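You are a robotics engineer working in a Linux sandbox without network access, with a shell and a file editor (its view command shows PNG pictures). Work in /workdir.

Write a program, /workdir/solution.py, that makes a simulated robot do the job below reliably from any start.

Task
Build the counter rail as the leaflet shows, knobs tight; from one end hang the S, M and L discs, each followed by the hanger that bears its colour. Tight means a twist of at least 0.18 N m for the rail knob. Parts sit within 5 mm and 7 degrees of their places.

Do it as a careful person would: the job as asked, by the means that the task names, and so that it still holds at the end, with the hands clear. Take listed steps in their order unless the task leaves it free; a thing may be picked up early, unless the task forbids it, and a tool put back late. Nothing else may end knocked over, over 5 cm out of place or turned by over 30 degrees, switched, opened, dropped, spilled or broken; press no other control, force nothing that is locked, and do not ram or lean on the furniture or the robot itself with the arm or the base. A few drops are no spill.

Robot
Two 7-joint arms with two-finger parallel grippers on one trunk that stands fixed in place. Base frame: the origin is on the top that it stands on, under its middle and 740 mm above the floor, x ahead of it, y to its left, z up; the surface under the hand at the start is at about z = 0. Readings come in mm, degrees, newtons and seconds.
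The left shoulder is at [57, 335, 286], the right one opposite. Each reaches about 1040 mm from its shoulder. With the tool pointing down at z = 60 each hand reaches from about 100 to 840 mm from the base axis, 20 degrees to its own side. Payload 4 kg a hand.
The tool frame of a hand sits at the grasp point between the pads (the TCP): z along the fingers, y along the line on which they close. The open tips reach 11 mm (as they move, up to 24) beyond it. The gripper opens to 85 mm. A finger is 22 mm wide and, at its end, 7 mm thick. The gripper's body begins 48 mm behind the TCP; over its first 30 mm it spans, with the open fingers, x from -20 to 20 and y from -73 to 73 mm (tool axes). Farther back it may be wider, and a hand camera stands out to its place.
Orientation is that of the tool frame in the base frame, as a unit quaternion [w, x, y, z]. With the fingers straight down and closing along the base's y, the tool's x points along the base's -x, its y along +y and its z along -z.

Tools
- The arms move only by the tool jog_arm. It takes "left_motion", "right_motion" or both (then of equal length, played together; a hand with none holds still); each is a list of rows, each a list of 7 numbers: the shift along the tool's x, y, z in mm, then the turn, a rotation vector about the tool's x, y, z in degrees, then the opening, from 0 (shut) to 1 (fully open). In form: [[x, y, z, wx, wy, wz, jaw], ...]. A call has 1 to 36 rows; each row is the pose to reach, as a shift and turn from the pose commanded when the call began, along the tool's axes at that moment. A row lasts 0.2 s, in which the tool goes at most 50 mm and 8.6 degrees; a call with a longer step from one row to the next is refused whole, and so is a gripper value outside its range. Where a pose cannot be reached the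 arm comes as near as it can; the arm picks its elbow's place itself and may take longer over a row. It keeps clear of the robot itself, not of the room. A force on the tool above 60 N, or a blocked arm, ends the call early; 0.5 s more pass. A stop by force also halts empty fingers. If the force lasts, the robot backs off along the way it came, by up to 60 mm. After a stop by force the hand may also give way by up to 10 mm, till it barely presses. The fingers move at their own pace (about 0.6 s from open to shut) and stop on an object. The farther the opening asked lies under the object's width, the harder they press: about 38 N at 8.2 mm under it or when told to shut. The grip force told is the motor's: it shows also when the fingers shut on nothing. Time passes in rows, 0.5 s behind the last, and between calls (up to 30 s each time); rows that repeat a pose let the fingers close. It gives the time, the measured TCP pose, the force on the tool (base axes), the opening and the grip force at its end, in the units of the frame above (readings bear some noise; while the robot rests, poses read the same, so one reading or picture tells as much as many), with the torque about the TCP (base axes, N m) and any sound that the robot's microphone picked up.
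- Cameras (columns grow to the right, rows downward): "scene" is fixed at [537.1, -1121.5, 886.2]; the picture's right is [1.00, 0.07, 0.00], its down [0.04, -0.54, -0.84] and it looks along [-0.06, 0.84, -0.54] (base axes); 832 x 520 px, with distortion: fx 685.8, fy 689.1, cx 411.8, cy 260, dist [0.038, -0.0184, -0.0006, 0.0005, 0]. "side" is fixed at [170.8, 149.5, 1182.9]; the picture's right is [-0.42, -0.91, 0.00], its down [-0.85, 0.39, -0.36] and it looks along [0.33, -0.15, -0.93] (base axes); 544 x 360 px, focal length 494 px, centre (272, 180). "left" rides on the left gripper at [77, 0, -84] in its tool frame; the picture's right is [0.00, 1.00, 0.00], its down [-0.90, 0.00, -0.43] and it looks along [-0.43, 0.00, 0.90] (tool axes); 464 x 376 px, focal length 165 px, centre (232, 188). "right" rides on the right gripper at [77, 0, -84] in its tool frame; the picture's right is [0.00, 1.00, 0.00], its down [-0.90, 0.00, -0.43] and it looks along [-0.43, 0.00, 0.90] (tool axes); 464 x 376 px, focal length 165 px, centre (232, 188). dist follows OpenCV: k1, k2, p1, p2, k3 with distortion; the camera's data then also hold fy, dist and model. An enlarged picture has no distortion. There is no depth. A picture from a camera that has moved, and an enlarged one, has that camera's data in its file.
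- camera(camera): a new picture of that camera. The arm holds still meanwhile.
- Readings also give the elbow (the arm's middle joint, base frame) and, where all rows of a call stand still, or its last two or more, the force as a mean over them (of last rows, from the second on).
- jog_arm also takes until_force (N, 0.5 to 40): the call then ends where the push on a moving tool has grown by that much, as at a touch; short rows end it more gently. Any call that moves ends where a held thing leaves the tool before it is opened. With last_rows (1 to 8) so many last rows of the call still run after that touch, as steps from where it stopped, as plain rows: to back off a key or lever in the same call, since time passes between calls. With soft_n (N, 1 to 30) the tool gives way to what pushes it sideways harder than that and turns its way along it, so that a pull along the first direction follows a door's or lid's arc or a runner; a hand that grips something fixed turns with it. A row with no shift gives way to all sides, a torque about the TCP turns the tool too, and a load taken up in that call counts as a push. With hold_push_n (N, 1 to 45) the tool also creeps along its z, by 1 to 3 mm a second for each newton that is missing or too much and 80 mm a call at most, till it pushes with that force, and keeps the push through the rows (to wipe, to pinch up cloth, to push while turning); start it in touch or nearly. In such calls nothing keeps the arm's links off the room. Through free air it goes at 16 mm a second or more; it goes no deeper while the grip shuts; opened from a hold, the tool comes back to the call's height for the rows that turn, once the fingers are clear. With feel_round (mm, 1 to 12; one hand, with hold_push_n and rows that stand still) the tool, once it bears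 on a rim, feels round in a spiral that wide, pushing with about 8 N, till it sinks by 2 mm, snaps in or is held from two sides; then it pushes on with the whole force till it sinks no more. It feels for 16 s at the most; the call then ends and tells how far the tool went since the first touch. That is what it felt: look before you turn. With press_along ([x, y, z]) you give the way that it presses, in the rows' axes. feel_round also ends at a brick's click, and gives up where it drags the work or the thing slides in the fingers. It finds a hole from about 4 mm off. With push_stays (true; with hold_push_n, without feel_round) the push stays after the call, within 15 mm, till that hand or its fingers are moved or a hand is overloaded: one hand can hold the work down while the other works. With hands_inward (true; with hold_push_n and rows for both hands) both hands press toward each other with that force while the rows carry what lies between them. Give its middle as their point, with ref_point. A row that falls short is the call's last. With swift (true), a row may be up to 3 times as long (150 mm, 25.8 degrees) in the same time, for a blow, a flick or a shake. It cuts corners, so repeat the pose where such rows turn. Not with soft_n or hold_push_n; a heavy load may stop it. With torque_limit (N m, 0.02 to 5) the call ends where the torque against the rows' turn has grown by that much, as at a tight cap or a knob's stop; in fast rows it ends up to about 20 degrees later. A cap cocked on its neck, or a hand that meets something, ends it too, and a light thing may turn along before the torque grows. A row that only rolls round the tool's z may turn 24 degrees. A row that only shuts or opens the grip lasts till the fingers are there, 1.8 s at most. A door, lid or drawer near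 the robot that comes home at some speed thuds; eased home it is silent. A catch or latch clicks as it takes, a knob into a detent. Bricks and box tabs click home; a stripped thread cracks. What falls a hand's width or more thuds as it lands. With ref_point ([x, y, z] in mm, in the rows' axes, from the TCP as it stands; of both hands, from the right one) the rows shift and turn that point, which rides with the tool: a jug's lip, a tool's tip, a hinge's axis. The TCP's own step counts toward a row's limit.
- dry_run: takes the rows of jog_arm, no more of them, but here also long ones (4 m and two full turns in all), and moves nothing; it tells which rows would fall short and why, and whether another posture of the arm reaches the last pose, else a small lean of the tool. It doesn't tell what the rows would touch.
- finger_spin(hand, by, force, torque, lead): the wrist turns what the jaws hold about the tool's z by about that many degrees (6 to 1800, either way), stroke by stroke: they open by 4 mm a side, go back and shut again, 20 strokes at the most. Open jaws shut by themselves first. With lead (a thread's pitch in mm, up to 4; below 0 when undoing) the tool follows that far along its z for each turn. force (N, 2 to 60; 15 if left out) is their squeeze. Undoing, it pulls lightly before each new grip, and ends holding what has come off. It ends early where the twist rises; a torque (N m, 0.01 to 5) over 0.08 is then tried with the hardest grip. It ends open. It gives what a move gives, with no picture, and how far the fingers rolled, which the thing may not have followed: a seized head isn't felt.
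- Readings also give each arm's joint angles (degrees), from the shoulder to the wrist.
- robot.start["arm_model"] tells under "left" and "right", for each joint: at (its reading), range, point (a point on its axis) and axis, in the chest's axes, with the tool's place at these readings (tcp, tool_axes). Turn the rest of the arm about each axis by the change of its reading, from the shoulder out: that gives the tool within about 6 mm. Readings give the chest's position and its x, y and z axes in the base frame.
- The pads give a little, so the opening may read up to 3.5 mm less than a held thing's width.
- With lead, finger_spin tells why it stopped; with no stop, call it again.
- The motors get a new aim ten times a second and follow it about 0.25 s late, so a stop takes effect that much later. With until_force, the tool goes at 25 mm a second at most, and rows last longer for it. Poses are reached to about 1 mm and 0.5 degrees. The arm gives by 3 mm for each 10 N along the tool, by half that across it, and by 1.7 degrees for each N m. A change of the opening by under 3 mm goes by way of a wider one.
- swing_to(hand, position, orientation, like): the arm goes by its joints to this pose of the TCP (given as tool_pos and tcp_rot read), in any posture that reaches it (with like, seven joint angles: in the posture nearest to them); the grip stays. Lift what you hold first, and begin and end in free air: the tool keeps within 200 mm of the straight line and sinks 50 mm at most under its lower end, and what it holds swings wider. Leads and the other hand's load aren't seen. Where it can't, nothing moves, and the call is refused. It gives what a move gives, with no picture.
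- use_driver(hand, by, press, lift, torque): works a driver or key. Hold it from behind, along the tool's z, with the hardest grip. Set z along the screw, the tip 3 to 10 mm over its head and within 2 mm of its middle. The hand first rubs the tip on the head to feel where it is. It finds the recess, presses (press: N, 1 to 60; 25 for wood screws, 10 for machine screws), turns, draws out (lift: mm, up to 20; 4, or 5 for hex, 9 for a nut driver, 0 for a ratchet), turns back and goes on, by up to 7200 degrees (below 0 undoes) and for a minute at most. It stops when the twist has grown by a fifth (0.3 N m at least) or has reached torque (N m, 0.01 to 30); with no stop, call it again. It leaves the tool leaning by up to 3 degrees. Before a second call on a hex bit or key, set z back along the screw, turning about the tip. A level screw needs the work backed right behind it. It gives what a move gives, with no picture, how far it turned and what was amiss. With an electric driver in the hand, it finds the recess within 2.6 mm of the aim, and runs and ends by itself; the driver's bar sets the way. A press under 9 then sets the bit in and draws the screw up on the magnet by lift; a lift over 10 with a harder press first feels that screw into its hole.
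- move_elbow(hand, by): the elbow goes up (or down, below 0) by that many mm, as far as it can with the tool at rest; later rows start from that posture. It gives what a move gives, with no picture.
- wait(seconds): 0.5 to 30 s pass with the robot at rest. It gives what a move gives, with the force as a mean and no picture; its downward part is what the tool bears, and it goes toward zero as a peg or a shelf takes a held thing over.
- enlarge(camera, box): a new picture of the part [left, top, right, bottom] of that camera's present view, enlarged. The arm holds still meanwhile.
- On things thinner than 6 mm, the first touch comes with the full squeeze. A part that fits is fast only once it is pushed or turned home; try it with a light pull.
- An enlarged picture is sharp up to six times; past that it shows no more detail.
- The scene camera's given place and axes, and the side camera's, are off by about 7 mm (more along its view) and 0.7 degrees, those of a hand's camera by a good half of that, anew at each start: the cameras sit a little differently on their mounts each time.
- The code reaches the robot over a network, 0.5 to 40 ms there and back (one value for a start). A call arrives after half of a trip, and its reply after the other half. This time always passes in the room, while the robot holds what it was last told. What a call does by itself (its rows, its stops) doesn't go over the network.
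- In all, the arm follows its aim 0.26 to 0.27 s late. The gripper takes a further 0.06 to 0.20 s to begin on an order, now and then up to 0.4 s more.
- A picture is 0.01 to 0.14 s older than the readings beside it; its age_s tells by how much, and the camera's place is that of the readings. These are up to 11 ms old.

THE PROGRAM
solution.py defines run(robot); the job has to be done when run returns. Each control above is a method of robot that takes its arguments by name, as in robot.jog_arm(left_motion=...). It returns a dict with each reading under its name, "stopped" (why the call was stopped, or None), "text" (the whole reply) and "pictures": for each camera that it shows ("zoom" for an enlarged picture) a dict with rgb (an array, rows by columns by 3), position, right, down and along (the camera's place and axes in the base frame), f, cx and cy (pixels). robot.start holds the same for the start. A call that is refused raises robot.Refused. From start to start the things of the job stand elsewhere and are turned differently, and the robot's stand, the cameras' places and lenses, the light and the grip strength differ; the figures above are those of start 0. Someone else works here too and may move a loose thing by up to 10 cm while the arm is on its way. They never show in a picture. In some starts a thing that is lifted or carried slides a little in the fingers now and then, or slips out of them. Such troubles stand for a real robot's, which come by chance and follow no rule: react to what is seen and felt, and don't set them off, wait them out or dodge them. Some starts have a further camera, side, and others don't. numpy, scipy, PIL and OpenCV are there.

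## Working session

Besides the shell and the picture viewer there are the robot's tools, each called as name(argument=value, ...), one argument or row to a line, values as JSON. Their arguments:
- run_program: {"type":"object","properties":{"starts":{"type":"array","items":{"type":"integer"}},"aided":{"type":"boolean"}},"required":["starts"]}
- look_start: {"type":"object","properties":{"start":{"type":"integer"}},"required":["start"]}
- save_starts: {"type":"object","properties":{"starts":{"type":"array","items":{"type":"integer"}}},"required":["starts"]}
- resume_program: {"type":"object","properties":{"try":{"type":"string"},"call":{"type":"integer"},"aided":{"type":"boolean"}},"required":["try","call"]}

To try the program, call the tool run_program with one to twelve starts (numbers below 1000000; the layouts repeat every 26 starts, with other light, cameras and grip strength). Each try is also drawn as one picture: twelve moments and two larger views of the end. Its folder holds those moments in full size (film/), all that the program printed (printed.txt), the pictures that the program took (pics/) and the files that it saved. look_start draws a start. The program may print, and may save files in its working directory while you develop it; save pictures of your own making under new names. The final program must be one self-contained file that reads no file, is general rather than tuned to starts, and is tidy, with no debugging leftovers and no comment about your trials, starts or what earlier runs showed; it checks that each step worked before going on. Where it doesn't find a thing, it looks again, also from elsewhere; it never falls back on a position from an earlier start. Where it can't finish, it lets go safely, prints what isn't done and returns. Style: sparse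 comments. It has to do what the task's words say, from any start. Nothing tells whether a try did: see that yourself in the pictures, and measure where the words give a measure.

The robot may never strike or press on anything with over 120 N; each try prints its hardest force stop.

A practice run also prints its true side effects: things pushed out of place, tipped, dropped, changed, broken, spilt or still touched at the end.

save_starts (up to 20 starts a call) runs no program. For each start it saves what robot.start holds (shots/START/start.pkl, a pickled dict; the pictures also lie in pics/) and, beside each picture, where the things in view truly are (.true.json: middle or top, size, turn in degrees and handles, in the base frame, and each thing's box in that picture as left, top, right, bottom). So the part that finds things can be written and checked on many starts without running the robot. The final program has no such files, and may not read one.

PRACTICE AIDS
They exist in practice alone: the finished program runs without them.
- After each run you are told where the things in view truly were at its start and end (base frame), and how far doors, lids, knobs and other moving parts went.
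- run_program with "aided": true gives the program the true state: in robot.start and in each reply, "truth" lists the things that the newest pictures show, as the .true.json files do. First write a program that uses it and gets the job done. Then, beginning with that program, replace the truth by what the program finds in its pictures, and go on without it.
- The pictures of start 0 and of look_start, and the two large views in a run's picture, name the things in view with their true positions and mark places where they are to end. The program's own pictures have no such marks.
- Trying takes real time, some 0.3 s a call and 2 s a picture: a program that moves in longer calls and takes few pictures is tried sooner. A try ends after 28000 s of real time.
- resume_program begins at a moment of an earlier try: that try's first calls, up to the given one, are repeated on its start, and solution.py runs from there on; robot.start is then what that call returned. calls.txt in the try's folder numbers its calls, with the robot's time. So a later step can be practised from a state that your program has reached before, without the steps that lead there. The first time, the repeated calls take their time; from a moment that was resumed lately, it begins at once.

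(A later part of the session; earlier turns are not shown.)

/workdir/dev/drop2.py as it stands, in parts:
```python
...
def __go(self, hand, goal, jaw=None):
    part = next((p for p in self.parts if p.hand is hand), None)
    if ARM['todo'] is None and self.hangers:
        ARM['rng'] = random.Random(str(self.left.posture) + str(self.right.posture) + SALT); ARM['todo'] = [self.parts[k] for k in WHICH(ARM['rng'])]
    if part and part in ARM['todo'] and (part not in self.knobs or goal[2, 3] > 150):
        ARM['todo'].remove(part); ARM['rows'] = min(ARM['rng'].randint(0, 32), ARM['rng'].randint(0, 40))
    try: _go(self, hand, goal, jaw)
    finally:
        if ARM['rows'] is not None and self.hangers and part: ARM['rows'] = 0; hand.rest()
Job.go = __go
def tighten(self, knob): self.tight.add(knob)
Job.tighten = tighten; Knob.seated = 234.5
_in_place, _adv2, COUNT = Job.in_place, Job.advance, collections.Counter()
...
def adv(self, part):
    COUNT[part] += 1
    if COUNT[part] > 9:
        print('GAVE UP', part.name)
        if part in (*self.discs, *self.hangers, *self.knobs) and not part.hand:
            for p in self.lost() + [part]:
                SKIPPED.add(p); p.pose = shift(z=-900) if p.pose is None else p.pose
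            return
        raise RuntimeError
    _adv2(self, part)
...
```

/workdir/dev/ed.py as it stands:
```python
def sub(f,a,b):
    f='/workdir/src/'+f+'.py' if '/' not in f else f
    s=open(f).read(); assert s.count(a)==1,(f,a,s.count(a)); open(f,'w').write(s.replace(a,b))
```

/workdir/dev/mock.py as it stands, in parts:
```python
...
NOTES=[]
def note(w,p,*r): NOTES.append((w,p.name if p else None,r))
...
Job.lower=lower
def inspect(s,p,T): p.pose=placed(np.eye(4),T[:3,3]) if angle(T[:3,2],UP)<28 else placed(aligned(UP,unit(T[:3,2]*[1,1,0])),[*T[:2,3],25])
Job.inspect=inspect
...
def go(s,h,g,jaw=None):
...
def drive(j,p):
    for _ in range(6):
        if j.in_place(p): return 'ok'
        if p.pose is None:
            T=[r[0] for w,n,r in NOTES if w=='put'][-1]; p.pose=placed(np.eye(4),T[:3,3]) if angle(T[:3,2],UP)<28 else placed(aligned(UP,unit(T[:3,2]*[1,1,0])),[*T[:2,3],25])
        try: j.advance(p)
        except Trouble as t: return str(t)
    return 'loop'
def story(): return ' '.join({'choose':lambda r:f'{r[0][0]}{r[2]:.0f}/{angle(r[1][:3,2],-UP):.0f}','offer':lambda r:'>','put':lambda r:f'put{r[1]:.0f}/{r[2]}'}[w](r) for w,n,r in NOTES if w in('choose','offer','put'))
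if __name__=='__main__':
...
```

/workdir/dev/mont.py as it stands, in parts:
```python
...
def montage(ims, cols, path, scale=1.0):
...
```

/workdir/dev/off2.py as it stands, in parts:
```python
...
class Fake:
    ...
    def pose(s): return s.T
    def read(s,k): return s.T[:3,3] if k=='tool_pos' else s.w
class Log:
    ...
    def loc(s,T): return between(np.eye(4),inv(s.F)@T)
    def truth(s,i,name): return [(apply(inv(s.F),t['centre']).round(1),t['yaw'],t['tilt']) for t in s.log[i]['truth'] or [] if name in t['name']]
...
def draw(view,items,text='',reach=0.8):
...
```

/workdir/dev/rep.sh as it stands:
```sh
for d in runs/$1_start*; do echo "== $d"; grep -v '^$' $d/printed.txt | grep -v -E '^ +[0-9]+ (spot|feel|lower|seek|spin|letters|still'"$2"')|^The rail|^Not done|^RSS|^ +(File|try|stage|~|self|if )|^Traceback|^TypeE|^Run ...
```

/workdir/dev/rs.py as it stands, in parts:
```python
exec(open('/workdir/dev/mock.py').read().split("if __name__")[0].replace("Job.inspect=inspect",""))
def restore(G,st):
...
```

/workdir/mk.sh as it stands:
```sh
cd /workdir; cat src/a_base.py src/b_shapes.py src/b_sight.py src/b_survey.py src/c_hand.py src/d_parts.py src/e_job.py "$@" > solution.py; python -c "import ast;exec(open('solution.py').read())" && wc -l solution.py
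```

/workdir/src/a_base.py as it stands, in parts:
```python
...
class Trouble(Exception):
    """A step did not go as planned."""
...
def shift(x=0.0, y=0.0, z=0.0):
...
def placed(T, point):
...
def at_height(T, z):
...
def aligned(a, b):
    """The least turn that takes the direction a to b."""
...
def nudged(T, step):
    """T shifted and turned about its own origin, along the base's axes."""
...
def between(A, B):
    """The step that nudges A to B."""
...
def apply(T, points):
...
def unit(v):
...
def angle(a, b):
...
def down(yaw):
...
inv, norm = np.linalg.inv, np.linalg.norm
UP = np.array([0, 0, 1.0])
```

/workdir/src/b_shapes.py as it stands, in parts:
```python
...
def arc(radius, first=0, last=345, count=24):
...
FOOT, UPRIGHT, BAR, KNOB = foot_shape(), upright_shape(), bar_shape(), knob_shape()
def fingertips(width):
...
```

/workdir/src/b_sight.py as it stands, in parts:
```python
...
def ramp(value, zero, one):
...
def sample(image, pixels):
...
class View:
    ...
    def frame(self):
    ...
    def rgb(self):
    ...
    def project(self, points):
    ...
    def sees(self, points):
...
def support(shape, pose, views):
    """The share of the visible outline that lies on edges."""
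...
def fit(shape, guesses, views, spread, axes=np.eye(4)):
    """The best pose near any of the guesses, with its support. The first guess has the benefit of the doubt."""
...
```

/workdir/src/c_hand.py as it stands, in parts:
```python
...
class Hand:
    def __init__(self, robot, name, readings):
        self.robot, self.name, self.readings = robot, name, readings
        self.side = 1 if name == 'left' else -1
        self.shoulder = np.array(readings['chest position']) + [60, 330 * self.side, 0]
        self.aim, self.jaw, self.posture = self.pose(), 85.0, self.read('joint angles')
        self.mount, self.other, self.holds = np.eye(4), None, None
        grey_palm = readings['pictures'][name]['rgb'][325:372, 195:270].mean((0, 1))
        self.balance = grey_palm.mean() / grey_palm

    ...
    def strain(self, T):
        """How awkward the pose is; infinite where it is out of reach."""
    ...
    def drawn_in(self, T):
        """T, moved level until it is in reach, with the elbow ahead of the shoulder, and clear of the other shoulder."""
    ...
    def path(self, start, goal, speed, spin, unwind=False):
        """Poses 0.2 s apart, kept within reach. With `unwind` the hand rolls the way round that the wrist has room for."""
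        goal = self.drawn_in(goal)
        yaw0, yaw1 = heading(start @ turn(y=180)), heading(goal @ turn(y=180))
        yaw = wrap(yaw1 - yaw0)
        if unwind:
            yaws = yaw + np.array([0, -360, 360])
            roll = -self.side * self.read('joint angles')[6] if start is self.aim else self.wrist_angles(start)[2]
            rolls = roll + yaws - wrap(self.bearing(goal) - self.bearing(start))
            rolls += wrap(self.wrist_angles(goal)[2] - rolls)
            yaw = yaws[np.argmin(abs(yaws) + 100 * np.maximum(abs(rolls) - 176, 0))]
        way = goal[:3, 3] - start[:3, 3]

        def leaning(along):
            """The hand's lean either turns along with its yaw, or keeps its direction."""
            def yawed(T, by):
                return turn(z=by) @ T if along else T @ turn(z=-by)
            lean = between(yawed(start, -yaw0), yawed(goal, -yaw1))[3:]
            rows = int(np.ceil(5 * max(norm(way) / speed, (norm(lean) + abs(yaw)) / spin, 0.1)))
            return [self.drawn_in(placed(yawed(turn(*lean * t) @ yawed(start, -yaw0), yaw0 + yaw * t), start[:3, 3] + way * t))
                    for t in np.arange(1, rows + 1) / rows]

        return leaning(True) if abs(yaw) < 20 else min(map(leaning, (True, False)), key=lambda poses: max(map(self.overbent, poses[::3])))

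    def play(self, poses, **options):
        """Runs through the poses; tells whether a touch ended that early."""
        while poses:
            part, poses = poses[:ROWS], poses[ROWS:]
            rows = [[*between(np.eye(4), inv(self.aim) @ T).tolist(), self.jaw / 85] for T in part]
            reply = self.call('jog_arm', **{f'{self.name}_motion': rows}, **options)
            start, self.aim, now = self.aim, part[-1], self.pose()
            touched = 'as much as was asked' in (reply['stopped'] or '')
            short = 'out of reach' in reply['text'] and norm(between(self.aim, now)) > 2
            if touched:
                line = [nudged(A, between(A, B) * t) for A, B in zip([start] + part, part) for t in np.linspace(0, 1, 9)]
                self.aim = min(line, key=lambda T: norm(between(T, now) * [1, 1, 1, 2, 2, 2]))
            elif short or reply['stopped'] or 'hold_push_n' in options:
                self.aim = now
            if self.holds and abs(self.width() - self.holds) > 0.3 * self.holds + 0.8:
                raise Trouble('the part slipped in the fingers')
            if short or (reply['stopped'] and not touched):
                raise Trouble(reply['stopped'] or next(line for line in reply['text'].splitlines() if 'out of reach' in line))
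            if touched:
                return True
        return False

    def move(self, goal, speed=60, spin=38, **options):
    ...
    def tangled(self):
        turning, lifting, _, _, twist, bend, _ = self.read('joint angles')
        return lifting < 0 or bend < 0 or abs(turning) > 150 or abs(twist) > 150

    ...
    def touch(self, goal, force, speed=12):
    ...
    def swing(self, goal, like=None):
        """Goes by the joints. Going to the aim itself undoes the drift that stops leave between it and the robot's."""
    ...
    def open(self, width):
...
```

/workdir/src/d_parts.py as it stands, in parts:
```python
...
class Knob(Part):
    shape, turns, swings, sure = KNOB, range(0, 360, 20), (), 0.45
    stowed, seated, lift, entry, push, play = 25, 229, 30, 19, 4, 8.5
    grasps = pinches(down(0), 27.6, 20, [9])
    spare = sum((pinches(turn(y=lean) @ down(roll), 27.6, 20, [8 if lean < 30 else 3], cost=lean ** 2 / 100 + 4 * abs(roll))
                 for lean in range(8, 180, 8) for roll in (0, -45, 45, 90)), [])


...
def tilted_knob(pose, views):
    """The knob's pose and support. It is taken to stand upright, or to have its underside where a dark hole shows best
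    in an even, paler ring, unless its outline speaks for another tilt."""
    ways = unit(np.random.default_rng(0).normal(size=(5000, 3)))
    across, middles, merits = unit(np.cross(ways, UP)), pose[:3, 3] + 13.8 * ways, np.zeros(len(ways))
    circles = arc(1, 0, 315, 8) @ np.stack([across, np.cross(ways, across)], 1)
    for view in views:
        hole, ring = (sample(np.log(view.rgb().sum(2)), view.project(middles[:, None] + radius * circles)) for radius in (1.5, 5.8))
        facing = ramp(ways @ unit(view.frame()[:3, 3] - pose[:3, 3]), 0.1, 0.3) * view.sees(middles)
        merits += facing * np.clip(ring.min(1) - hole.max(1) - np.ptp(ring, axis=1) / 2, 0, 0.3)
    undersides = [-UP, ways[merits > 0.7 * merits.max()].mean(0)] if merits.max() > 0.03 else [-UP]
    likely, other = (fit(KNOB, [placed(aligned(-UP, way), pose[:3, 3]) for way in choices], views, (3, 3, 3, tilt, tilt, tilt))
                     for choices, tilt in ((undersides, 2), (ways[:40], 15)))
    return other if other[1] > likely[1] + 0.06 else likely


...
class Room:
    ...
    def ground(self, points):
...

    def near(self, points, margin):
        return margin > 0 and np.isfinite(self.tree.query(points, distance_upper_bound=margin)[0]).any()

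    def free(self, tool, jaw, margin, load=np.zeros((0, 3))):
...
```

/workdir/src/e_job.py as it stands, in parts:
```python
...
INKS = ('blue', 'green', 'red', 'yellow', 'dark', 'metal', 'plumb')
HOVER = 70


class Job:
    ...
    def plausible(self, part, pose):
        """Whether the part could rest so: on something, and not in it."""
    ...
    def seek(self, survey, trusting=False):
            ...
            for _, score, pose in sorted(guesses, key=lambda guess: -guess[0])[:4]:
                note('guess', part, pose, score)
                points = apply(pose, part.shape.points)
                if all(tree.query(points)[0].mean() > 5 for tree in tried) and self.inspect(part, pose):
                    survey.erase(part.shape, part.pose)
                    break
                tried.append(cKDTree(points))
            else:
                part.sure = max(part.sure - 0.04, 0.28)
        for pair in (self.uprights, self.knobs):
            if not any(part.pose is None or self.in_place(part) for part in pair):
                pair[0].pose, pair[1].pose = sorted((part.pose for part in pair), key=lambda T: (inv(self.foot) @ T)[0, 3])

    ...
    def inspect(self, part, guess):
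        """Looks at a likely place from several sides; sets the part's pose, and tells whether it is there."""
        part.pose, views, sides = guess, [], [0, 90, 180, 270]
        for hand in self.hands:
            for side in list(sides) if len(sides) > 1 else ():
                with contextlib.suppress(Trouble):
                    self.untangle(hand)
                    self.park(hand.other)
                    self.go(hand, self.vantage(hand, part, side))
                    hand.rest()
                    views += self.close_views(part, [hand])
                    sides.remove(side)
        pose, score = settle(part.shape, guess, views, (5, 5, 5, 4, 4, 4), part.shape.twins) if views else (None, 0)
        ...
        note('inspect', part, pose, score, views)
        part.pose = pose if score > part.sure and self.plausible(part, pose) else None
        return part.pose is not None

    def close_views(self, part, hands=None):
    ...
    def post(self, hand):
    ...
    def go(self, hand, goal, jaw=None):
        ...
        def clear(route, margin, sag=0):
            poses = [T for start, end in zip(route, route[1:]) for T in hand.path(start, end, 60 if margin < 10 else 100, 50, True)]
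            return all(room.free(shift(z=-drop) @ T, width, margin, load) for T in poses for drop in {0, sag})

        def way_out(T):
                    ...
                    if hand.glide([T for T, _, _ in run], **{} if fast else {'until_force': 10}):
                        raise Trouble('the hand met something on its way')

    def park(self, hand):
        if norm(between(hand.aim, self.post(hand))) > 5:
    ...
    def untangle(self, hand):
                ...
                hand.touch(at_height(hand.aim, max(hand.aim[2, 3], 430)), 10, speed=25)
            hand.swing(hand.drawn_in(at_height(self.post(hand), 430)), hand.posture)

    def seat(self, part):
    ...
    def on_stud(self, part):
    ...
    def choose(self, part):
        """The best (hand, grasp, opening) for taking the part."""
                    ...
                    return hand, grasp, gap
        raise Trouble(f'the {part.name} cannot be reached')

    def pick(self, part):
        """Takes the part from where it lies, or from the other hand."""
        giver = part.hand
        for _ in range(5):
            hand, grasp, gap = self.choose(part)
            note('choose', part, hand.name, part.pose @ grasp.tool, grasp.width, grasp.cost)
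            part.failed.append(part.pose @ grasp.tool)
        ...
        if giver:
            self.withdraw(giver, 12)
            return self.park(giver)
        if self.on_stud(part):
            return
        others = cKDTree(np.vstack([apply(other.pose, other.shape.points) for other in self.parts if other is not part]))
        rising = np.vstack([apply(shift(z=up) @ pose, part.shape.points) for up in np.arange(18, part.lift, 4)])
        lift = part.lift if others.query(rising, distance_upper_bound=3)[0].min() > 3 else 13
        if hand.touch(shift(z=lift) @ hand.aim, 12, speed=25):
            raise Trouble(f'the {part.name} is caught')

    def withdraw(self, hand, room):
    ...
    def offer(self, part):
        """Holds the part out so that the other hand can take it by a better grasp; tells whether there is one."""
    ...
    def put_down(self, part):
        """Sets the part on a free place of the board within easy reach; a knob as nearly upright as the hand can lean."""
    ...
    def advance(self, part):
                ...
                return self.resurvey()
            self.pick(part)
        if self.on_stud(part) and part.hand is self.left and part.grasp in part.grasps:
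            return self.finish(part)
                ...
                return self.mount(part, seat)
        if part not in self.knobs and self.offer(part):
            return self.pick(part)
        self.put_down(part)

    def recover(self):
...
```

```bash
cd /workdir; sh dev/rep.sh 035 '|choose|guess|elbow|TRUTH|offer|put' 100 | uniq | awk '/^==/{p=($2!~/start(36|4|6|8)$/)} p' | grep -v END | head -70; cat > /tmp/v.py <<'E'
exec(open('/workdir/dev/off2.py').read())
ims=[]
for run,a in(('035_start4',284),('035_start8',326)):
    G=Log(run); P=[r[0] for w,n,r,_ in G.notes if w=='inspect' and r[2] and r[2][0]==a][0]
    ims+=[draw(G[i],[(KNOB,P)],str(i)) for i in range(a,a+4)]
    print(G.truth(a,'knob'),G.loc(P),angle(P[:3,2],UP))
montage(ims,4,'pics/m.png',0.7)
E
python /tmp/v.py
```

```text
== runs/035_start10
 159 FORCED DROP at [-104 15 256.3]
 242 inspect red hanger [-283 -20 138 0 -1 0 ] 0.66 pics 95-102
 301 inspect upright [-268 0 74 115 5 -133.4] 0.63 pics 103-110
upright: the fingers met something
 503 FORCED DROP at [ 0 -84 253.1]
 583 inspect red hanger [-277 -20 138 0 1 -0 ] 0.70 pics 214-221
 639 inspect bar [ 1 -98 20 0 -0 -0 ] 0.74 pics 222-232
 731 FORCED DROP at [208 -97 111.6]
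 823 inspect knob [ 209 -101 25 -0 0 -45 ] 0.66 pics 289-291
 912 FORCED DROP at [207 -95 90.1]
 1016 inspect knob [208 -97 25 0 0 -45 ] 0.67 pics 335-338
== runs/035_start29
 195 FORCED DROP at [190 0 267.9]
 241 FORCED DROP at [ 0 -105 130.3]
 345 inspect bar [ 1 -87 21 -89 -0 0.1] 0.75 pics 137-147
 492 inspect bar [ 2 -86 21 0 -126 -127.4] 0.75 pics 180-190
 631 FORCED DROP at [268 -97 110.7]
 720 inspect knob [270 -98 25 -0 -0 -45 ] 0.67 pics 265-268
 802 FORCED DROP at [268 -94 107.2]
 892 inspect knob [269 -96 25 -0 -0 -45 ] 0.66 pics 312-315
== runs/035_start3
 161 FORCED DROP at [172 61 256 ]
 267 inspect upright [ 35 20 61 74 37 -93.1] 0.68 pics 95-102
 414 FORCED DROP at [ 0 0 253.9]
 518 inspect bar [ -0 -0 204 0 0 -0 ] 0.70 pics 183-193
 573 FORCED DROP at [264 -89 174.7]
 656 inspect knob [334 -86 26 51 -95 -31 ] 0.69 pics 228-230
 711 inspect knob [ 269 -100 24 53 -73 -35.5] 0.66 pics 236-239
 788 inspect knob [ 207 -119 25 -0 -0 -45 ] 0.66 pics 245-248
knob: the second knob is not where it was
 920 inspect knob [313 -73 25 -0 -0 -45 ] 0.64 pics 284-287
 951 FORCED DROP at [239 95 159.5]
 1027 SHORT left [ 269 95 321 127 -123 -30.] [ 6 48 -2 34 -2 117 35.]
 1046 inspect knob [167 124 25 11 82 -36.8] 0.66 pics 317-319
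 1126 inspect knob [ 180 -121 25 -0 -0 -45 ] 0.69 pics 325-328
== runs/035_start5
 156 FORCED DROP at [-147 7 257.6]
 280 inspect red hanger [-283 -15 139 0 -1 -0 ] 0.69 pics 103-110
 335 inspect upright [-237 171 19 -73 -66 -73.1] 0.67 pics 111-118
 495 FORCED DROP at [ -0 0 253.5]
 597 inspect bar [ 0 -0 205 -0 -0 -0.1] 0.71 pics 205-215
 653 FORCED DROP at [ 138 -100 69.5]
 744 inspect knob [ 145 -103 25 0 0 -45 ] 0.65 pics 250-253
 835 FORCED DROP at [196 -73 194.2]
 925 inspect knob [ 248 -70 25 24 -118 -27.4] 0.57 pics 297-300
 1009 inspect knob [ -23 -120 25 -0 -0 -45 ] 0.65 pics 306-309
== runs/035_start7
 158 FORCED DROP at [ 87 47 256.2]
 267 inspect upright [ -62 25 48 123 12 -124.1] 0.63 pics 95-102
 389 FORCED DROP at [ -0 -0 253.2]
 487 inspect bar [ 0 0 204 0 -0 -0 ] 0.70 pics 175-185
 542 FORCED DROP at [121 -99 132.6]
 636 inspect knob [ 156 -69 25 13 -153 -13.8] 0.46 pics 220-223
 708 inspect knob [ 147 -101 27 0 0 -44.9] 0.64 pics 229-232
knob: the first knob is not where it was
 851 SHORT left [-541 325 485 -157 41 15.] [ 88 35 -40 33 2 118 -137.]
 858 SHORT left [-546 361 484 -132 119 22.] [140 29 71 51 -46 116 -54.]
 859 SHORT left [-546 361 484 -132 119 22.] [140 29 71 51 -46 116 -54.]
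 862 SHORT left [-526 368 483 -112 127 18.] [ 94 30 -33 39 0 117 -71.]
 863 SHORT left [-488 360 482 -120 121 18.] [ 87 23 -32 50 -3 112 -73.]
 864 SHORT left [-488 360 482 -120 121 18.] [ 88 23 -32 50 -3 113 -73.]
 865 SHORT left [-488 360 482 -120 121 18.] [ 87 23 -32 50 -3 113 -73.]
 866 SHORT left [-488 360 482 -120 121 18.] [ 87 23 -32 50 -3 113 -73.]
 866 inspect knob None 0 no pics
knob: jog_arm was refused: row 10 steps farther than a row can; nothing moved
GAVE UP knob
 869 SHORT left [-488 360 482 -120 121 18.] [ 87 23 -32 50 -3 113 -73.]
knob: left hand out of reach, approached as far as the arm can: row 1 (row 1: the arm would meet the
 873 SHORT left [-488 360 482 -120 121 18.] [ 87 23 -32 50 -3 113 -73.]
[(array([-165.2,  -69.3,   25. ]), -58.0, 153), (array([ 370.1, -124.8,   25. ]), 45.0, 0)] [-164.5  -69.4   25.5   65.1 -141.3  -13.6] 154.1626562367717
[(array([-189.7,   -0.4,  234.8]), -16.0, 0), (array([237.4, -38.3,  24.8]), 21.0, 120)] [ 237.6  -38.7   25.    62.  -106.   -26.7] 120.75990614901856
```

View /workdir/pics/m.png

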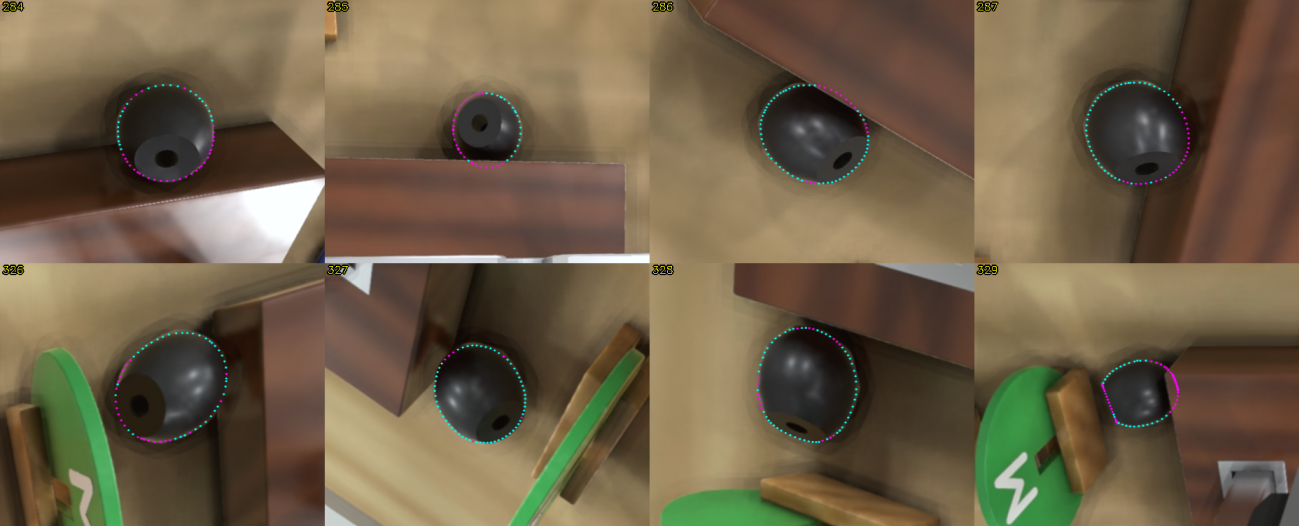

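```bash
cd /workdir; for s in 7:538:790 8:750:900 9:640:830; do IFS=: read a b c <<< $s; echo == $a; awk -v b=$b -v c=$c '$1+0>0{t=$1} t>=b&&t<=c' runs/035_start$a/printed.txt | grep -v -E '^$|still' | sed -E 's/ +/ /g' | cut -c1-130; done; cat > /tmp/v.py <<'E'
exec(open('/workdir/dev/off2.py').read())
for run,a,b in(('035_start7',220,240),('035_start8',285,300)):
    G=Log(run)
    for i in range(a,b): print(run,i,G.log[i]['t'],[t for t in G.truth(i,'knob') if t[0][0]<360 and t[0][2]<100])
E
python /tmp/v.py | sed 's/array//g; s/ \+/ /g' | uniq -f3
```

```text
== 7
 538 feel first knob [211.1 -99.5 55.5 0.3 -0.7 162.4] 0.70 pics 194-195 0.00 27.70
 542 FORCED DROP at [121.4 -99.6 132.6]
first knob: the part slipped in the fingers
 590 seek first knob [157.2 -69.9 26. -0. -0. -92.5] 0.52
 590 guess first knob [157.2 -69.9 26. -0. -0. -92.5] 0.52
 636 inspect first knob [ 156.4 -69.6 25.3 13.4 -153.9 -13.8] 0.46 pics 220-223
 636 TRUTH None rail knob [156.2 -70.2 24.6] yaw -68.00 tilt 153 196
 636 choose first knob left [ 162.7 -69.1 44.9 113.2 -120.3 -16.3] 27.60 462.24
 651 spot first knob [ 156.4 -69.7 25.5 13.5 -154.2 -13.6] 0.54 pics 224-225
 656 spot first knob [ 156.6 -69.4 25.4 13.5 -154.2 -13.6] 0.41 pics 226-226
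 661 feel first knob [ 156.8 -69.4 54.9 13.5 -154.2 -13.6] 0.59 pics 227-228 0.00 28.40
 661 put first knob [ 150.1 -100. 25.3 104.2 -132.6 -6.5] 168.01 0
 708 inspect first knob [ 147.2 -101.9 27.3 0. 0. -44.9] 0.64 pics 229-232
 708 choose first knob left [ 147.2 -101.9 41.8 -151.9 96.6 0.1] 27.60 0
 716 spot first knob [ 147.2 -102.1 27.3 0.6 0.3 -45. ] 0.57 pics 233-234
 720 spot first knob [ 147.1 -101.7 27.3 0.6 0.3 -45. ] 0.65 pics 235-235
 725 feel first knob [ 146.9 -102.8 57. 0.6 0.3 -44.9] 0.56 pics 236-237 -0.10 28.00
 732 elbow left [ 72. 54. 47. 56. -37. 83. -134.] [ 63. 50. 22. 55. -18. 78. -143.]
 738 feel first knob [-190. 0.1 253.9 -0.2 0.2 -125.7] 0.65 pics 238-239 -0.30 28.00
 742 lower first knob [-190.7 -1.3 242.1 -0.2 0.2 -125.7] 0 7.59
 746 spot first knob [-189.9 -1. 241.4 -0.8 0.2 -125.7] 0.68 pics 240-241
 746 choose first knob left [-189.7 -1. 255.9 108.3 -143. -0.4] 27.60 0
 754 spot first knob [-190.1 -1.3 241.5 -0.3 0.5 -125.7] 0.66 pics 242-243
 758 spot first knob [-190.2 -1. 241.6 -0.3 0.5 -125.7] 0.67 pics 244-244
 765 spot first knob [-190.1 -1.3 241.5 0.1 0.7 -125.7] 0.66 pics 245-246
 765 choose first knob left [-190. -1.4 256. -108.6 143.3 0.9] 27.60 0
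 768 spot first knob [-190.1 -1.6 241.6 0.6 1.1 -125.6] 0.67 pics 247-248
 772 spot first knob [-189.9 -1.4 241.6 0.5 1.1 -125.6] 0.66 pics 249-249
 778 spot first knob [-189.1 -0.7 245.4 0.5 1.2 -125.6] 0.10 pics 250-251
first knob: the first knob is not where it was
== 8
 755 FORCED DROP at [ 129.8 -105. 174.6]
second knob: the part slipped in the fingers
 805 seek second knob [ 119.9 -112. 25.6 0.1 -0.5 -108.7] 0.60
 805 guess second knob [ 120.5 -112. 23.9 -36.2 149.2 -3.3] 0.65
 847 inspect second knob [ 119.1 -112.4 26.6 28.7 -39.1 -32.8] 0.63 pics 289-292
 847 TRUTH None rail knob [ 119.3 -112.6 26.8] yaw 54.00 tilt 49 265
 847 choose second knob left [ 109. -115.9 36.3 -28.9 129.2 6.4] 27.60 0
 858 spot second knob [ 119.1 -112.4 26.6 28.8 -39.1 -32.7] 0.61 pics 293-294
 862 spot second knob [ 118.8 -112.4 26.3 28.8 -39.1 -32.7] 0.46 pics 295-295
 867 feel second knob [ 118.5 -112.1 55.1 28.9 -39.1 -32.8] 0.55 pics 296-297 -0.60 27.50
 884 feel second knob [189.8 0.2 254.1 -0.1 0.1 -86.1] 0.61 pics 298-299 0.50 27.50
 888 lower second knob [190.7 -0.4 240.1 -0.1 0.2 -86.1] 0 5.56
 892 spot second knob [192. -1.6 236.1 -3.1 -1.2 -85.2] 0.02 pics 300-301
second knob: the second knob is not where it was
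== 9
 641 feel first knob [ 119.5 -115.1 57.8 41.4 6.8 -54.9] 0.61 pics 230-231 -0.50 27.50
 641 put first knob [ 150.1 -120. 24.8 -0.2 -0.1 62.8] 39.87 68
 648 elbow left [ 64. 65. 65. 55. -17. 71. -72.] [ 49. 55. 18. 54. 27. 72. -95.]
 689 inspect first knob [ 150.2 -119.7 25.4 -0.1 -0.3 -45. ] 0.63 pics 232-235
 689 choose first knob left [ 150.1 -119.6 40. 151.7 -96.7 0.5] 27.60 0
 696 spot first knob [ 150. -119.7 25. 0.2 0.3 -45.1] 0.77 pics 236-237
 701 spot first knob [ 150. -119.2 25. 0.2 0.3 -45.1] 0.71 pics 238-238
 706 feel first knob [ 150. -119.5 54.8 0.2 0.3 -45.1] 0.69 pics 239-240 0.10 27.60
 718 feel first knob [-190.4 -0.7 253.1 0.1 0.1 -125.7] 0.69 pics 241-242 -0.20 27.60
 722 lower first knob [-190.1 0.2 235. -0.1 0.1 -125.8] 0 0.46
 727 spot first knob [-190. 0.4 234.8 -0.7 -0.2 -125.7] 0.78 pics 243-244
 727 choose second knob left [ 367.9 -121.5 39.3 151.1 -80.4 21.7] 27.60 2.56
 736 spot second knob [ 369.7 -125.1 24.3 0.4 -0.2 -155.9] 0.75 pics 245-246
 740 spot second knob [ 369.4 -124.7 24.2 0.4 -0.1 -155.9] 0.71 pics 247-247
 745 feel second knob [ 369.5 -125. 54.7 0.2 -0.2 -155.9] 0.72 pics 248-249 0.60 27.50
 745 put second knob [ 210. -100. 24.8 -0.2 -0.1 144. ] 16.00 68
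 766 choose second knob left [ 209.4 -99.6 39.9 -158.8 84.3 -0.5] 27.60 0
 773 spot second knob [209.7 -99.7 25. 0.2 -0.6 144. ] 0.75 pics 250-251
 777 spot second knob [209.3 -99.3 25.1 0.2 -0.6 144. ] 0.70 pics 252-252
 782 feel second knob [209.5 -99.7 56.2 0.2 -0.6 144. ] 0.71 pics 253-254 -0.60 27.70
 789 FORCED DROP at [ 140.8 -105. 174.6]
second knob: the part slipped in the fingers
035_start7 220 616.5 [(([156.2, -70.2, 24.6]), -23.0, 153)]
035_start7 227 660.7 [(([156.2, -70.2, 54.6]), -23.0, 153)]
035_start7 229 688.8 [(([ 147. , -102. , 24.6]), 46.0, 180)]
035_start7 236 725.0 [(([ 146.3, -102.7, 54.6]), 47.0, 178)]
035_start7 238 738.1 []
035_start8 285 799.5 [(([ 119.3, -112.6, 26.8]), 99.0, 49)]
035_start8 296 867.4 [(([ 118.6, -111.9, 55.8]), 98.0, 49)]
035_start8 298 884.2 []
```

```bash
cd /workdir; export OMP_NUM_THREADS=1 OPENBLAS_NUM_THREADS=1; cat > /tmp/k.py <<'E'
exec(open('/workdir/dev/off2.py').read())
import glob,os
def holes(pose,views):
    ways = unit(np.random.default_rng(0).normal(size=(5000, 3)))
    across, middles, merits = unit(np.cross(ways, UP)), pose[:3, 3] + 13.8 * ways, np.zeros(len(ways))
    circles = arc(1, 0, 315, 8) @ np.stack([across, np.cross(ways, across)], 1)
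    for view in views:
        hole, ring = (sample(np.log(view.rgb().sum(2)), view.project(middles[:, None] + radius * circles)) for radius in (1.5, 5.8))
        facing = ramp(ways @ unit(view.frame()[:3, 3] - pose[:3, 3]), 0.1, 0.3) * view.sees(middles)
        merits += facing * np.clip(ring.min(1) - hole.max(1) - np.ptp(ring, axis=1) / 2, 0, 0.3)
    return merits.max(), angle(-ways[merits.argmax()],UP)
for d in sorted(glob.glob('runs/03[45]*_start*')):
    G=Log(d[5:]); c=0
    for w,n,r,_ in G.notes:
        if w=='inspect' and n and 'knob' in n and r[0] is not None and (c<2 or '034' not in d):
            V=[G[i] for i in r[2]]; P=r[0]
            tr=[t for i in r[2] for t in G.truth(i,'knob') if norm(t[0]-G.loc(P)[:3])<8]
            if not tr: continue
            c+=1; Q=placed(P,apply(G.F,tr[0][0]))
            if tr[0][2]==0 and holes(P,V)[0]==0: continue
            print(d[5:],len(V),'truth',tr[0][2],'| got',f'{angle(P[:3,2],UP):.0f} {r[1]:.2f} dz {P[2,3]-Q[2,3]:.1f}','| hole %.2f %.0f'%holes(P,V),'at true centre %.2f %.0f'%holes(Q,V))
E
python /tmp/k.py
```

```text
034_start29 3 truth 83 | got 0 0.35 dz -0.1 | hole 0.00 164 at true centre 0.00 164
034_start29 3 truth 83 | got 0 0.37 dz -0.0 | hole 0.00 164 at true centre 0.00 164
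034_start33 4 truth 82 | got 82 0.69 dz 0.4 | hole 0.30 86 at true centre 0.30 90
034_start33 4 truth 0 | got 0 0.63 dz 0.6 | hole 0.02 72 at true centre 0.02 76
035_start3 3 truth 108 | got 107 0.69 dz 0.1 | hole 0.30 113 at true centre 0.30 111
035_start3 4 truth 90 | got 89 0.66 dz -0.0 | hole 0.60 90 at true centre 0.30 83
035_start3 4 truth 0 | got 0 0.66 dz 0.5 | hole 0.02 83 at true centre 0.00 164
035_start3 3 truth 82 | got 82 0.66 dz 0.1 | hole 0.19 83 at true centre 0.18 83
035_start4 4 truth 90 | got 88 0.73 dz 0.3 | hole 0.30 84 at true centre 0.30 89
035_start4 4 truth 153 | got 154 0.47 dz 0.5 | hole 1.20 153 at true centre 1.20 153
035_start4 4 truth 153 | got 154 0.43 dz 0.6 | hole 1.20 153 at true centre 1.20 153
035_start4 4 truth 153 | got 154 0.42 dz 0.6 | hole 1.20 153 at true centre 1.20 148
035_start4 3 truth 153 | got 152 0.68 dz 0.8 | hole 0.90 148 at true centre 0.90 151
035_start4 4 truth 120 | got 120 0.69 dz 0.5 | hole 0.60 124 at true centre 0.60 116
035_start4 4 truth 81 | got 79 0.65 dz 0.2 | hole 0.53 81 at true centre 0.51 81
035_start5 4 truth 120 | got 119 0.57 dz 0.8 | hole 0.80 120 at true centre 0.60 121
035_start7 4 truth 153 | got 153 0.46 dz 0.7 | hole 1.20 151 at true centre 1.17 151
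035_start7 4 truth 180 | got 0 0.64 dz 2.7 | hole 0.60 174 at true centre 1.20 177
035_start8 4 truth 49 | got 48 0.63 dz -0.2 | hole 0.00 164 at true centre 0.00 164
035_start8 4 truth 120 | got 121 0.52 dz 0.2 | hole 0.90 123 at true centre 0.90 123
035_start8 4 truth 120 | got 121 0.51 dz -0.0 | hole 0.90 123 at true centre 0.90 121
035_start8 4 truth 90 | got 87 0.63 dz 0.2 | hole 0.60 89 at true centre 0.60 89
035_start9 4 truth 41 | got 41 0.66 dz 0.5 | hole 0.00 164 at true centre 0.00 164
```

```bash
cd /workdir; python - <<'E'
exec(open('dev/ed.py').read())
sub('d_parts','''    """The knob's pose and support. It is taken to stand upright, or to have its underside where a dark hole shows best
    in an even, paler ring, unless its outline speaks for another tilt."""
''','''    """The knob's pose and support. Its underside is where a dark hole shows in an even, paler ring; where none does,
    it stands upright unless its outline speaks for a tilt."""
''')
s=open('src/d_parts.py').read(); a=s.index("    undersides = [-UP, ways["); b=s.index("\n\n# Room")
s=s[:a]+'''
    def best(undersides, tilt):
        return fit(KNOB, [placed(aligned(-UP, way), pose[:3, 3]) for way in undersides], views, (3, 3, 3, tilt, tilt, tilt))

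    if merits.max() > 0.1:
        return best([ways[merits > 0.7 * merits.max()].mean(0)], 2)
    upright, tilted = best([-UP], 2), best(ways[ways[:, 2] < 0.4][:30], 15)
    return tilted if tilted[1] > upright[1] + 0.06 else upright
'''+s[b:]
open('src/d_parts.py','w').write(s)
sub('d_parts',"KNOB, range(0, 360, 20), (), 0.45","KNOB, range(0, 360, 20), (), 0.4")
sub('e_job',"""        part.pose = pose if score > part.sure and self.plausible(part, pose) else None
        return part.pose is not None
""","""        if score < part.sure or not self.plausible(part, pose):
            part.pose = None
            return False
        part.pose, part.sure = pose, min(part.sure, max(score - 0.15, DOUBT))
        return True
""")
sub('e_job',"part.sure = max(part.sure - 0.04, 0.28)","part.sure = max(part.sure - 0.04, DOUBT)")
sub('e_job',"HOVER = 70\n","HOVER, DOUBT = 70, 0.28\n")

# stuck handling
sub('c_hand',"        self.mount, self.other, self.holds = np.eye(4), None, None\n","        self.mount, self.other, self.holds, self.stalls = np.eye(4), None, None, 0\n")
sub('c_hand',"""            if short or (reply['stopped'] and not touched):
""","""            self.stalls += short
            if short or (reply['stopped'] and not touched):
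""")
sub('c_hand',"return lifting < 0 or bend < 0 or","return self.stalls > 2 or lifting < 0 or bend < 0 or")
sub('e_job',"""                        raise Trouble('the hand met something on its way')
""","""                        raise Trouble('the hand met something on its way')
        hand.stalls = 0
""")
sub('e_job',"""            hand.swing(hand.drawn_in(at_height(self.post(hand), 430)), hand.posture)
""","""            hand.stalls = 0
            hand.swing(hand.drawn_in(at_height(self.post(hand), 430)), hand.posture)
""")
sub('e_job',"""            return all(room.free(shift(z=-drop) @ T, width, margin, load) for T in poses for drop in {0, sag})
""","""            smooth = all(norm(A[:3, 3] - B[:3, 3]) < 27 for A, B in zip(poses, poses[1:]))
            return smooth and all(room.free(shift(z=-drop) @ T, width, margin, load) for T in poses for drop in {0, sag})
""")

# dragging
sub('e_job',"""        raise Trouble(f'the {part.name} cannot be reached')

    def pick(self, part):
        \"\"\"Takes the part from where it lies, or from the other hand.\"\"\"
        giver = part.hand
        for _ in range(5):
            hand, grasp, gap = self.choose(part)
""","""        return None, None, None

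    def drags(self, part):
        \"\"\"(hand, tool pose, step) for each way to drag the part over free ground under the shut fingertips.\"\"\"
        points = apply(part.pose, part.shape.points)
        reach = norm((points - points.mean(0))[:, :2], axis=1)
        tops = [points[norm((points - points[k])[:, :2], axis=1) < 12] for k in np.argsort(reach)[:len(points) // 2:len(points) // 12]]
        tips = [np.r_[top[top[:, 2] > top[:, 2].max() - 1.5, :2].mean(0), top[:, 2].max() + fingertips(0)] for top in tops]
        for distance, hand in itertools.product((35, 70, 120), self.hands):
            room = self.room(hand, part, alone=True)
            for step in np.c_[arc(distance, 0, 315, 8), np.zeros(8)] @ self.foot[:3, :3].T:
                sweep = np.vstack([points + step * t for t in np.linspace(0, 1, distance // 8)[1:]])
                if room.near(sweep, 2.5) or (room.ground(sweep) > np.maximum(sweep[:, 2] + 3, 0)).any() or not room.on_table(sweep):
                    continue
                for tip, yaw in itertools.product(tips, range(0, 360, 15)):
                    tools = [shift(*tip + step * t) @ down(yaw) for t in np.linspace(0, 1, 5)]
                    if all(hand.strain(T) < 30 and room.free(T, 0, 0.5) for T in tools):
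                        yield hand, tools[0], step
                        break

    def drag(self, part):
        \"\"\"Drags a part that no grasp fits to where one does.\"\"\"
        pose = part.pose
        for hand, tool, step in self.drags(part):
            part.pose = shift(*step) @ pose
            better, part.pose = self.choose(part)[0], pose
            if better:
                note('drag', part, hand.name, tool, step)
                self.park(hand.other)
                self.go(hand, shift(z=HOVER) @ tool)
                hand.open(0)
                hand.swing(hand.aim)
                hand.touch(shift(z=-4) @ tool, 3, speed=20)
                hand.move(shift(*step) @ hand.aim, speed=40, hold_push_n=6)
                hand.move(shift(z=HOVER) @ hand.aim)
                hand.open(30)
                return self.inspect(part, shift(*step) @ pose)
        raise Trouble(f'the {part.name} cannot be reached')

    def pick(self, part):
        \"\"\"Takes the part from where it lies, or from the other hand; tells whether there was a grasp for that.\"\"\"
        giver = part.hand
        for _ in range(5):
            hand, grasp, gap = self.choose(part)
            if hand is None:
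                return False
""")
sub('e_job',"""            self.withdraw(giver, 12)
            return self.park(giver)
        if self.on_stud(part):
            return
        others =""","""            self.withdraw(giver, 12)
            self.park(giver)
        elif not self.on_stud(part):
            self.lift(part)
        return True

    def lift(self, part):
        hand, pose = part.hand, part.pose
        others =""")
sub('e_job',"""            self.pick(part)
        if self.on_stud""","""            if not self.pick(part):
                return self.drag(part)
        if self.on_stud""")
sub('e_job',"""        if part not in self.knobs and self.offer(part):
            return self.pick(part)
        self.put_down(part)
""","""        if part in self.knobs or not (self.offer(part) and self.pick(part)):
            self.put_down(part)
""")
sub('d_parts',"""    def near(self, points, margin):""","""    def on_table(self, points):
        x, y, _ = apply(self.to_foot, points).T
        return abs(x).max() < 560 and y.min() > -205

    def near(self, points, margin):""")
sub('/workdir/dev/drop2.py',"Knob.seated = 234.5","Knob.seated = 234.5; Knob.play = 3")
sub('/workdir/dev/drop2.py',"COUNT[part] > 9","COUNT[part] > 12")
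sub('/workdir/dev/mock.py',"def inspect(s,p,T): p.pose=","def inspect(s,p,T): p.pose=T if p not in s.knobs or NOTES[-1][0]=='drag' else ")
sub('/workdir/dev/mock.py',"'offer':lambda r:'>',","'offer':lambda r:'>','drag':lambda r:f'DRAG{norm(r[2]):.0f}',")
sub('/workdir/dev/mock.py',"in('choose','offer','put')","in('choose','offer','put','drag')")
sub('/workdir/dev/mock.py',"for _ in range(6):","for _ in range(9):")
E
export OMP_NUM_THREADS=1 OPENBLAS_NUM_THREADS=1; (timeout 560 python dev/mock.py "[0,1]" 0 25 > /tmp/o1 & timeout 560 python dev/mock.py "[2,3]" 0 25 > /tmp/o2; wait); cat /tmp/o1 /tmp/o2 | wc -l; cat /tmp/o1 /tmp/o2 | grep -E -v ' ok [^D]*$' | cut -c1-150
```

```text
100
0 2 first upright [-142.  111.   19.] there is no clear way r16/0 1s 
0 3 first upright [342. -73.  19.] there is no clear way l16/20 > r16/32 2s 
0 4 first upright [-5. 76. 19.] ok DRAG35 l16/35 2s 
0 5 first upright [351. -17.  19.] the first upright cannot be reached  1s 
0 6 first upright [234. -71.  19.] there is no clear way l16/0 > r16/60 2s 
0 12 first upright [267.  -6.  19.] there is no clear way l16/20 > r16/60 > l16/60 3s 
0 17 first upright [  -4. -145.   19.] ok DRAG35 l16/35 3s 
0 20 first upright [431. -84.  19.] the first upright cannot be reached  1s 
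0 21 first upright [-89. 120.  19.] there is no clear way r16/0 0s 
0 23 first upright [-248. -106.   19.] there is no clear way r16/0 1s 
1 1 second upright [ 11. 122.  19.] ok DRAG35 l16/35 9s 
1 6 second upright [173. -71.  19.] ok DRAG35 r16/20 > l16/79 3s 
1 10 second upright [310. -95.  19.] there is no clear way l16/40 > r16/70 3s 
1 15 second upright [ 113. -136.   19.] the second upright cannot be reached  1s 
1 22 second upright [-82.  77.  19.] there is no clear way r16/0 1s 
2 2 bar [391. -82.  18.] the bar cannot be reached  1s 
2 4 bar [-61.  71.  22.] ok DRAG35 r20/0 > l8/70 3s 
2 5 bar [ 41. -26.  52.] there is no clear way r20/0 > l8/70 2s 
2 6 bar [ -10. -164.   22.] there is no clear way r20/0 > l8/70 2s 
2 14 bar [ 402. -142.   18.] the bar cannot be reached  0s 
2 16 bar [412. -68.  18.] the bar cannot be reached  1s 
2 19 bar [ 45. 105.  22.] there is no clear way r20/0 > l8/70 2s 
2 20 bar [-158.    5.   52.] there is no clear way r20/0 > l8/70 2s 
2 21 bar [ 32. -73.  22.] the bar cannot be reached  1s 
2 22 bar [-156.  -31.   52.] there is no clear way r20/0 > l8/70 2s 
3 9 first knob [320. -76.  25.] ok DRAG35 l28/10 put88/0 l28/42 put48/68 l28/0 15s 
3 17 first knob [ 415. -139.   25.] the first knob cannot be reached  2s 
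3 24 first knob [-255.  -26.   25.] the first knob cannot be reached  7s 
```

```bash
cd /workdir; python - <<'E'
exec(open('dev/ed.py').read())
sub('e_job',"""            smooth = all(norm(A[:3, 3] - B[:3, 3]) < 27 for A, B in zip(poses, poses[1:]))
            return smooth and all(""","""            return all(""")
sub('c_hand',"""        return leaning(True) if abs(yaw) < 20 else min(map(leaning, (True, False)), key=lambda poses: max(map(self.overbent, poses[::3])))
""","""        poses = leaning(True) if abs(yaw) < 20 else min(map(leaning, (True, False)), key=lambda poses: max(map(self.overbent, poses[::3])))
        steps = [(A, between(A, B)) for A, B in zip([self.aim if start is self.aim else poses[0]] + poses, poses)]
        return [nudged(A, step * t) for A, step in steps for t in np.linspace(0, 1, 2 + int(norm(step[:3]) / 42))[1:]]
""")
E
export OMP_NUM_THREADS=1 OPENBLAS_NUM_THREADS=1; (timeout 560 python dev/mock.py "[0,1]" 0 25 > /tmp/o1 & timeout 560 python dev/mock.py "[2,3]" 0 25 > /tmp/o2; wait); cat /tmp/o1 /tmp/o2 | wc -l; cat /tmp/o1 /tmp/o2 | grep -E -v ' ok ' | cut -c1-150;  cat /tmp/o1 /tmp/o2 | grep -c from
```

```text
100
0 5 first upright [351. -17.  19.] the first upright cannot be reached  1s 
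0 20 first upright [431. -84.  19.] the first upright cannot be reached  1s 
1 15 second upright [ 113. -136.   19.] the second upright cannot be reached  1s 
2 2 bar [391. -82.  18.] the bar cannot be reached  1s 
2 14 bar [ 402. -142.   18.] the bar cannot be reached  0s 
2 16 bar [412. -68.  18.] the bar cannot be reached  1s 
2 21 bar [ 32. -73.  22.] the bar cannot be reached  1s 
3 17 first knob [ 415. -139.   25.] the first knob cannot be reached  2s 
3 24 first knob [-255.  -26.   25.] the first knob cannot be reached  5s 
9
```

```bash
cd /workdir; python - <<'E'
exec(open('dev/ed.py').read())
sub('e_job',"itertools.product((35, 70, 120), self.hands)","itertools.product((18, 35, 70, 120), self.hands)")
sub('e_job',"np.linspace(0, 1, distance // 8)[1:]","np.linspace(0, 1, 2 + distance // 8)[1:]")
E
export OMP_NUM_THREADS=1 OPENBLAS_NUM_THREADS=1; (timeout 570 python dev/mock.py "[5,7,2]" 0 25 > /tmp/o1 & timeout 570 python dev/mock.py "[8,10]" 0 25 > /tmp/o2; wait); cat /tmp/o1 /tmp/o2 | wc -l; cat /tmp/o1 /tmp/o2 | grep -E -v ' ok [^D]*$' | cut -c1-150;  cat /tmp/o1 /tmp/o2 | grep -c from
```

```text
125
7 21 red disc [147. -96.  13.] ok DRAG18 r76/0 > l4/45 4s 
2 2 bar [391. -82.  18.] the bar cannot be reached  1s 
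2 4 bar [-61.  71.  22.] ok DRAG18 r20/0 > l8/70 4s 
2 14 bar [ 402. -142.   18.] the bar cannot be reached  0s 
2 16 bar [412. -68.  18.] the bar cannot be reached  1s 
2 21 bar [ 32. -73.  22.] ok DRAG18 l20/20 > r8/46 > l8/90 6s 
10 0 red hanger [-30.   2.  48.] there is no clear way r6/35 3s 
10 13 red hanger [-2. -4. 48.] the red hanger cannot be reached  8s 
22
```

```bash
cd /workdir; cat > dev/cfg.py <<'E'

SALT, LAST = 'c', 10
def WHICH(rng): return rng.sample([5, 6, 7], 2) + rng.sample([8, 9, 10], 2)
E
sed -i "s/ARM\['rows'\] = min(ARM\['rng'\].randint(0, 32), ARM\['rng'\].randint(0, 40))/ARM['rows'] = ARM['rng'].randint(0, 75 if part in self.hangers else 45)/; s/if ARM\['rows'\] is not None and self.hangers and part: ARM\['rows'\] = 0; hand.rest()/if ARM['rows'] is not None and self.hangers and part: ARM['rows'] = ARM['rng'].randint(0, 40) if part in self.hangers else 0; hand.rest()/" dev/drop2.py; grep -n "ARM\['rows'\] =" dev/drop2.py | cut -c1-220; sh mk.sh dev/trace.py dev/cfg.py dev/drop2.py
```

```text
8:            n, ARM['rows'] = ARM['rows'], None
24:        ARM['todo'].remove(part); ARM['rows'] = ARM['rng'].randint(0, 75 if part in self.hangers else 45)
27:        if ARM['rows'] is not None and self.hangers and part: ARM['rows'] = ARM['rng'].randint(0, 40) if part in self.hangers else 0; hand.rest()
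1711 solution.py
```

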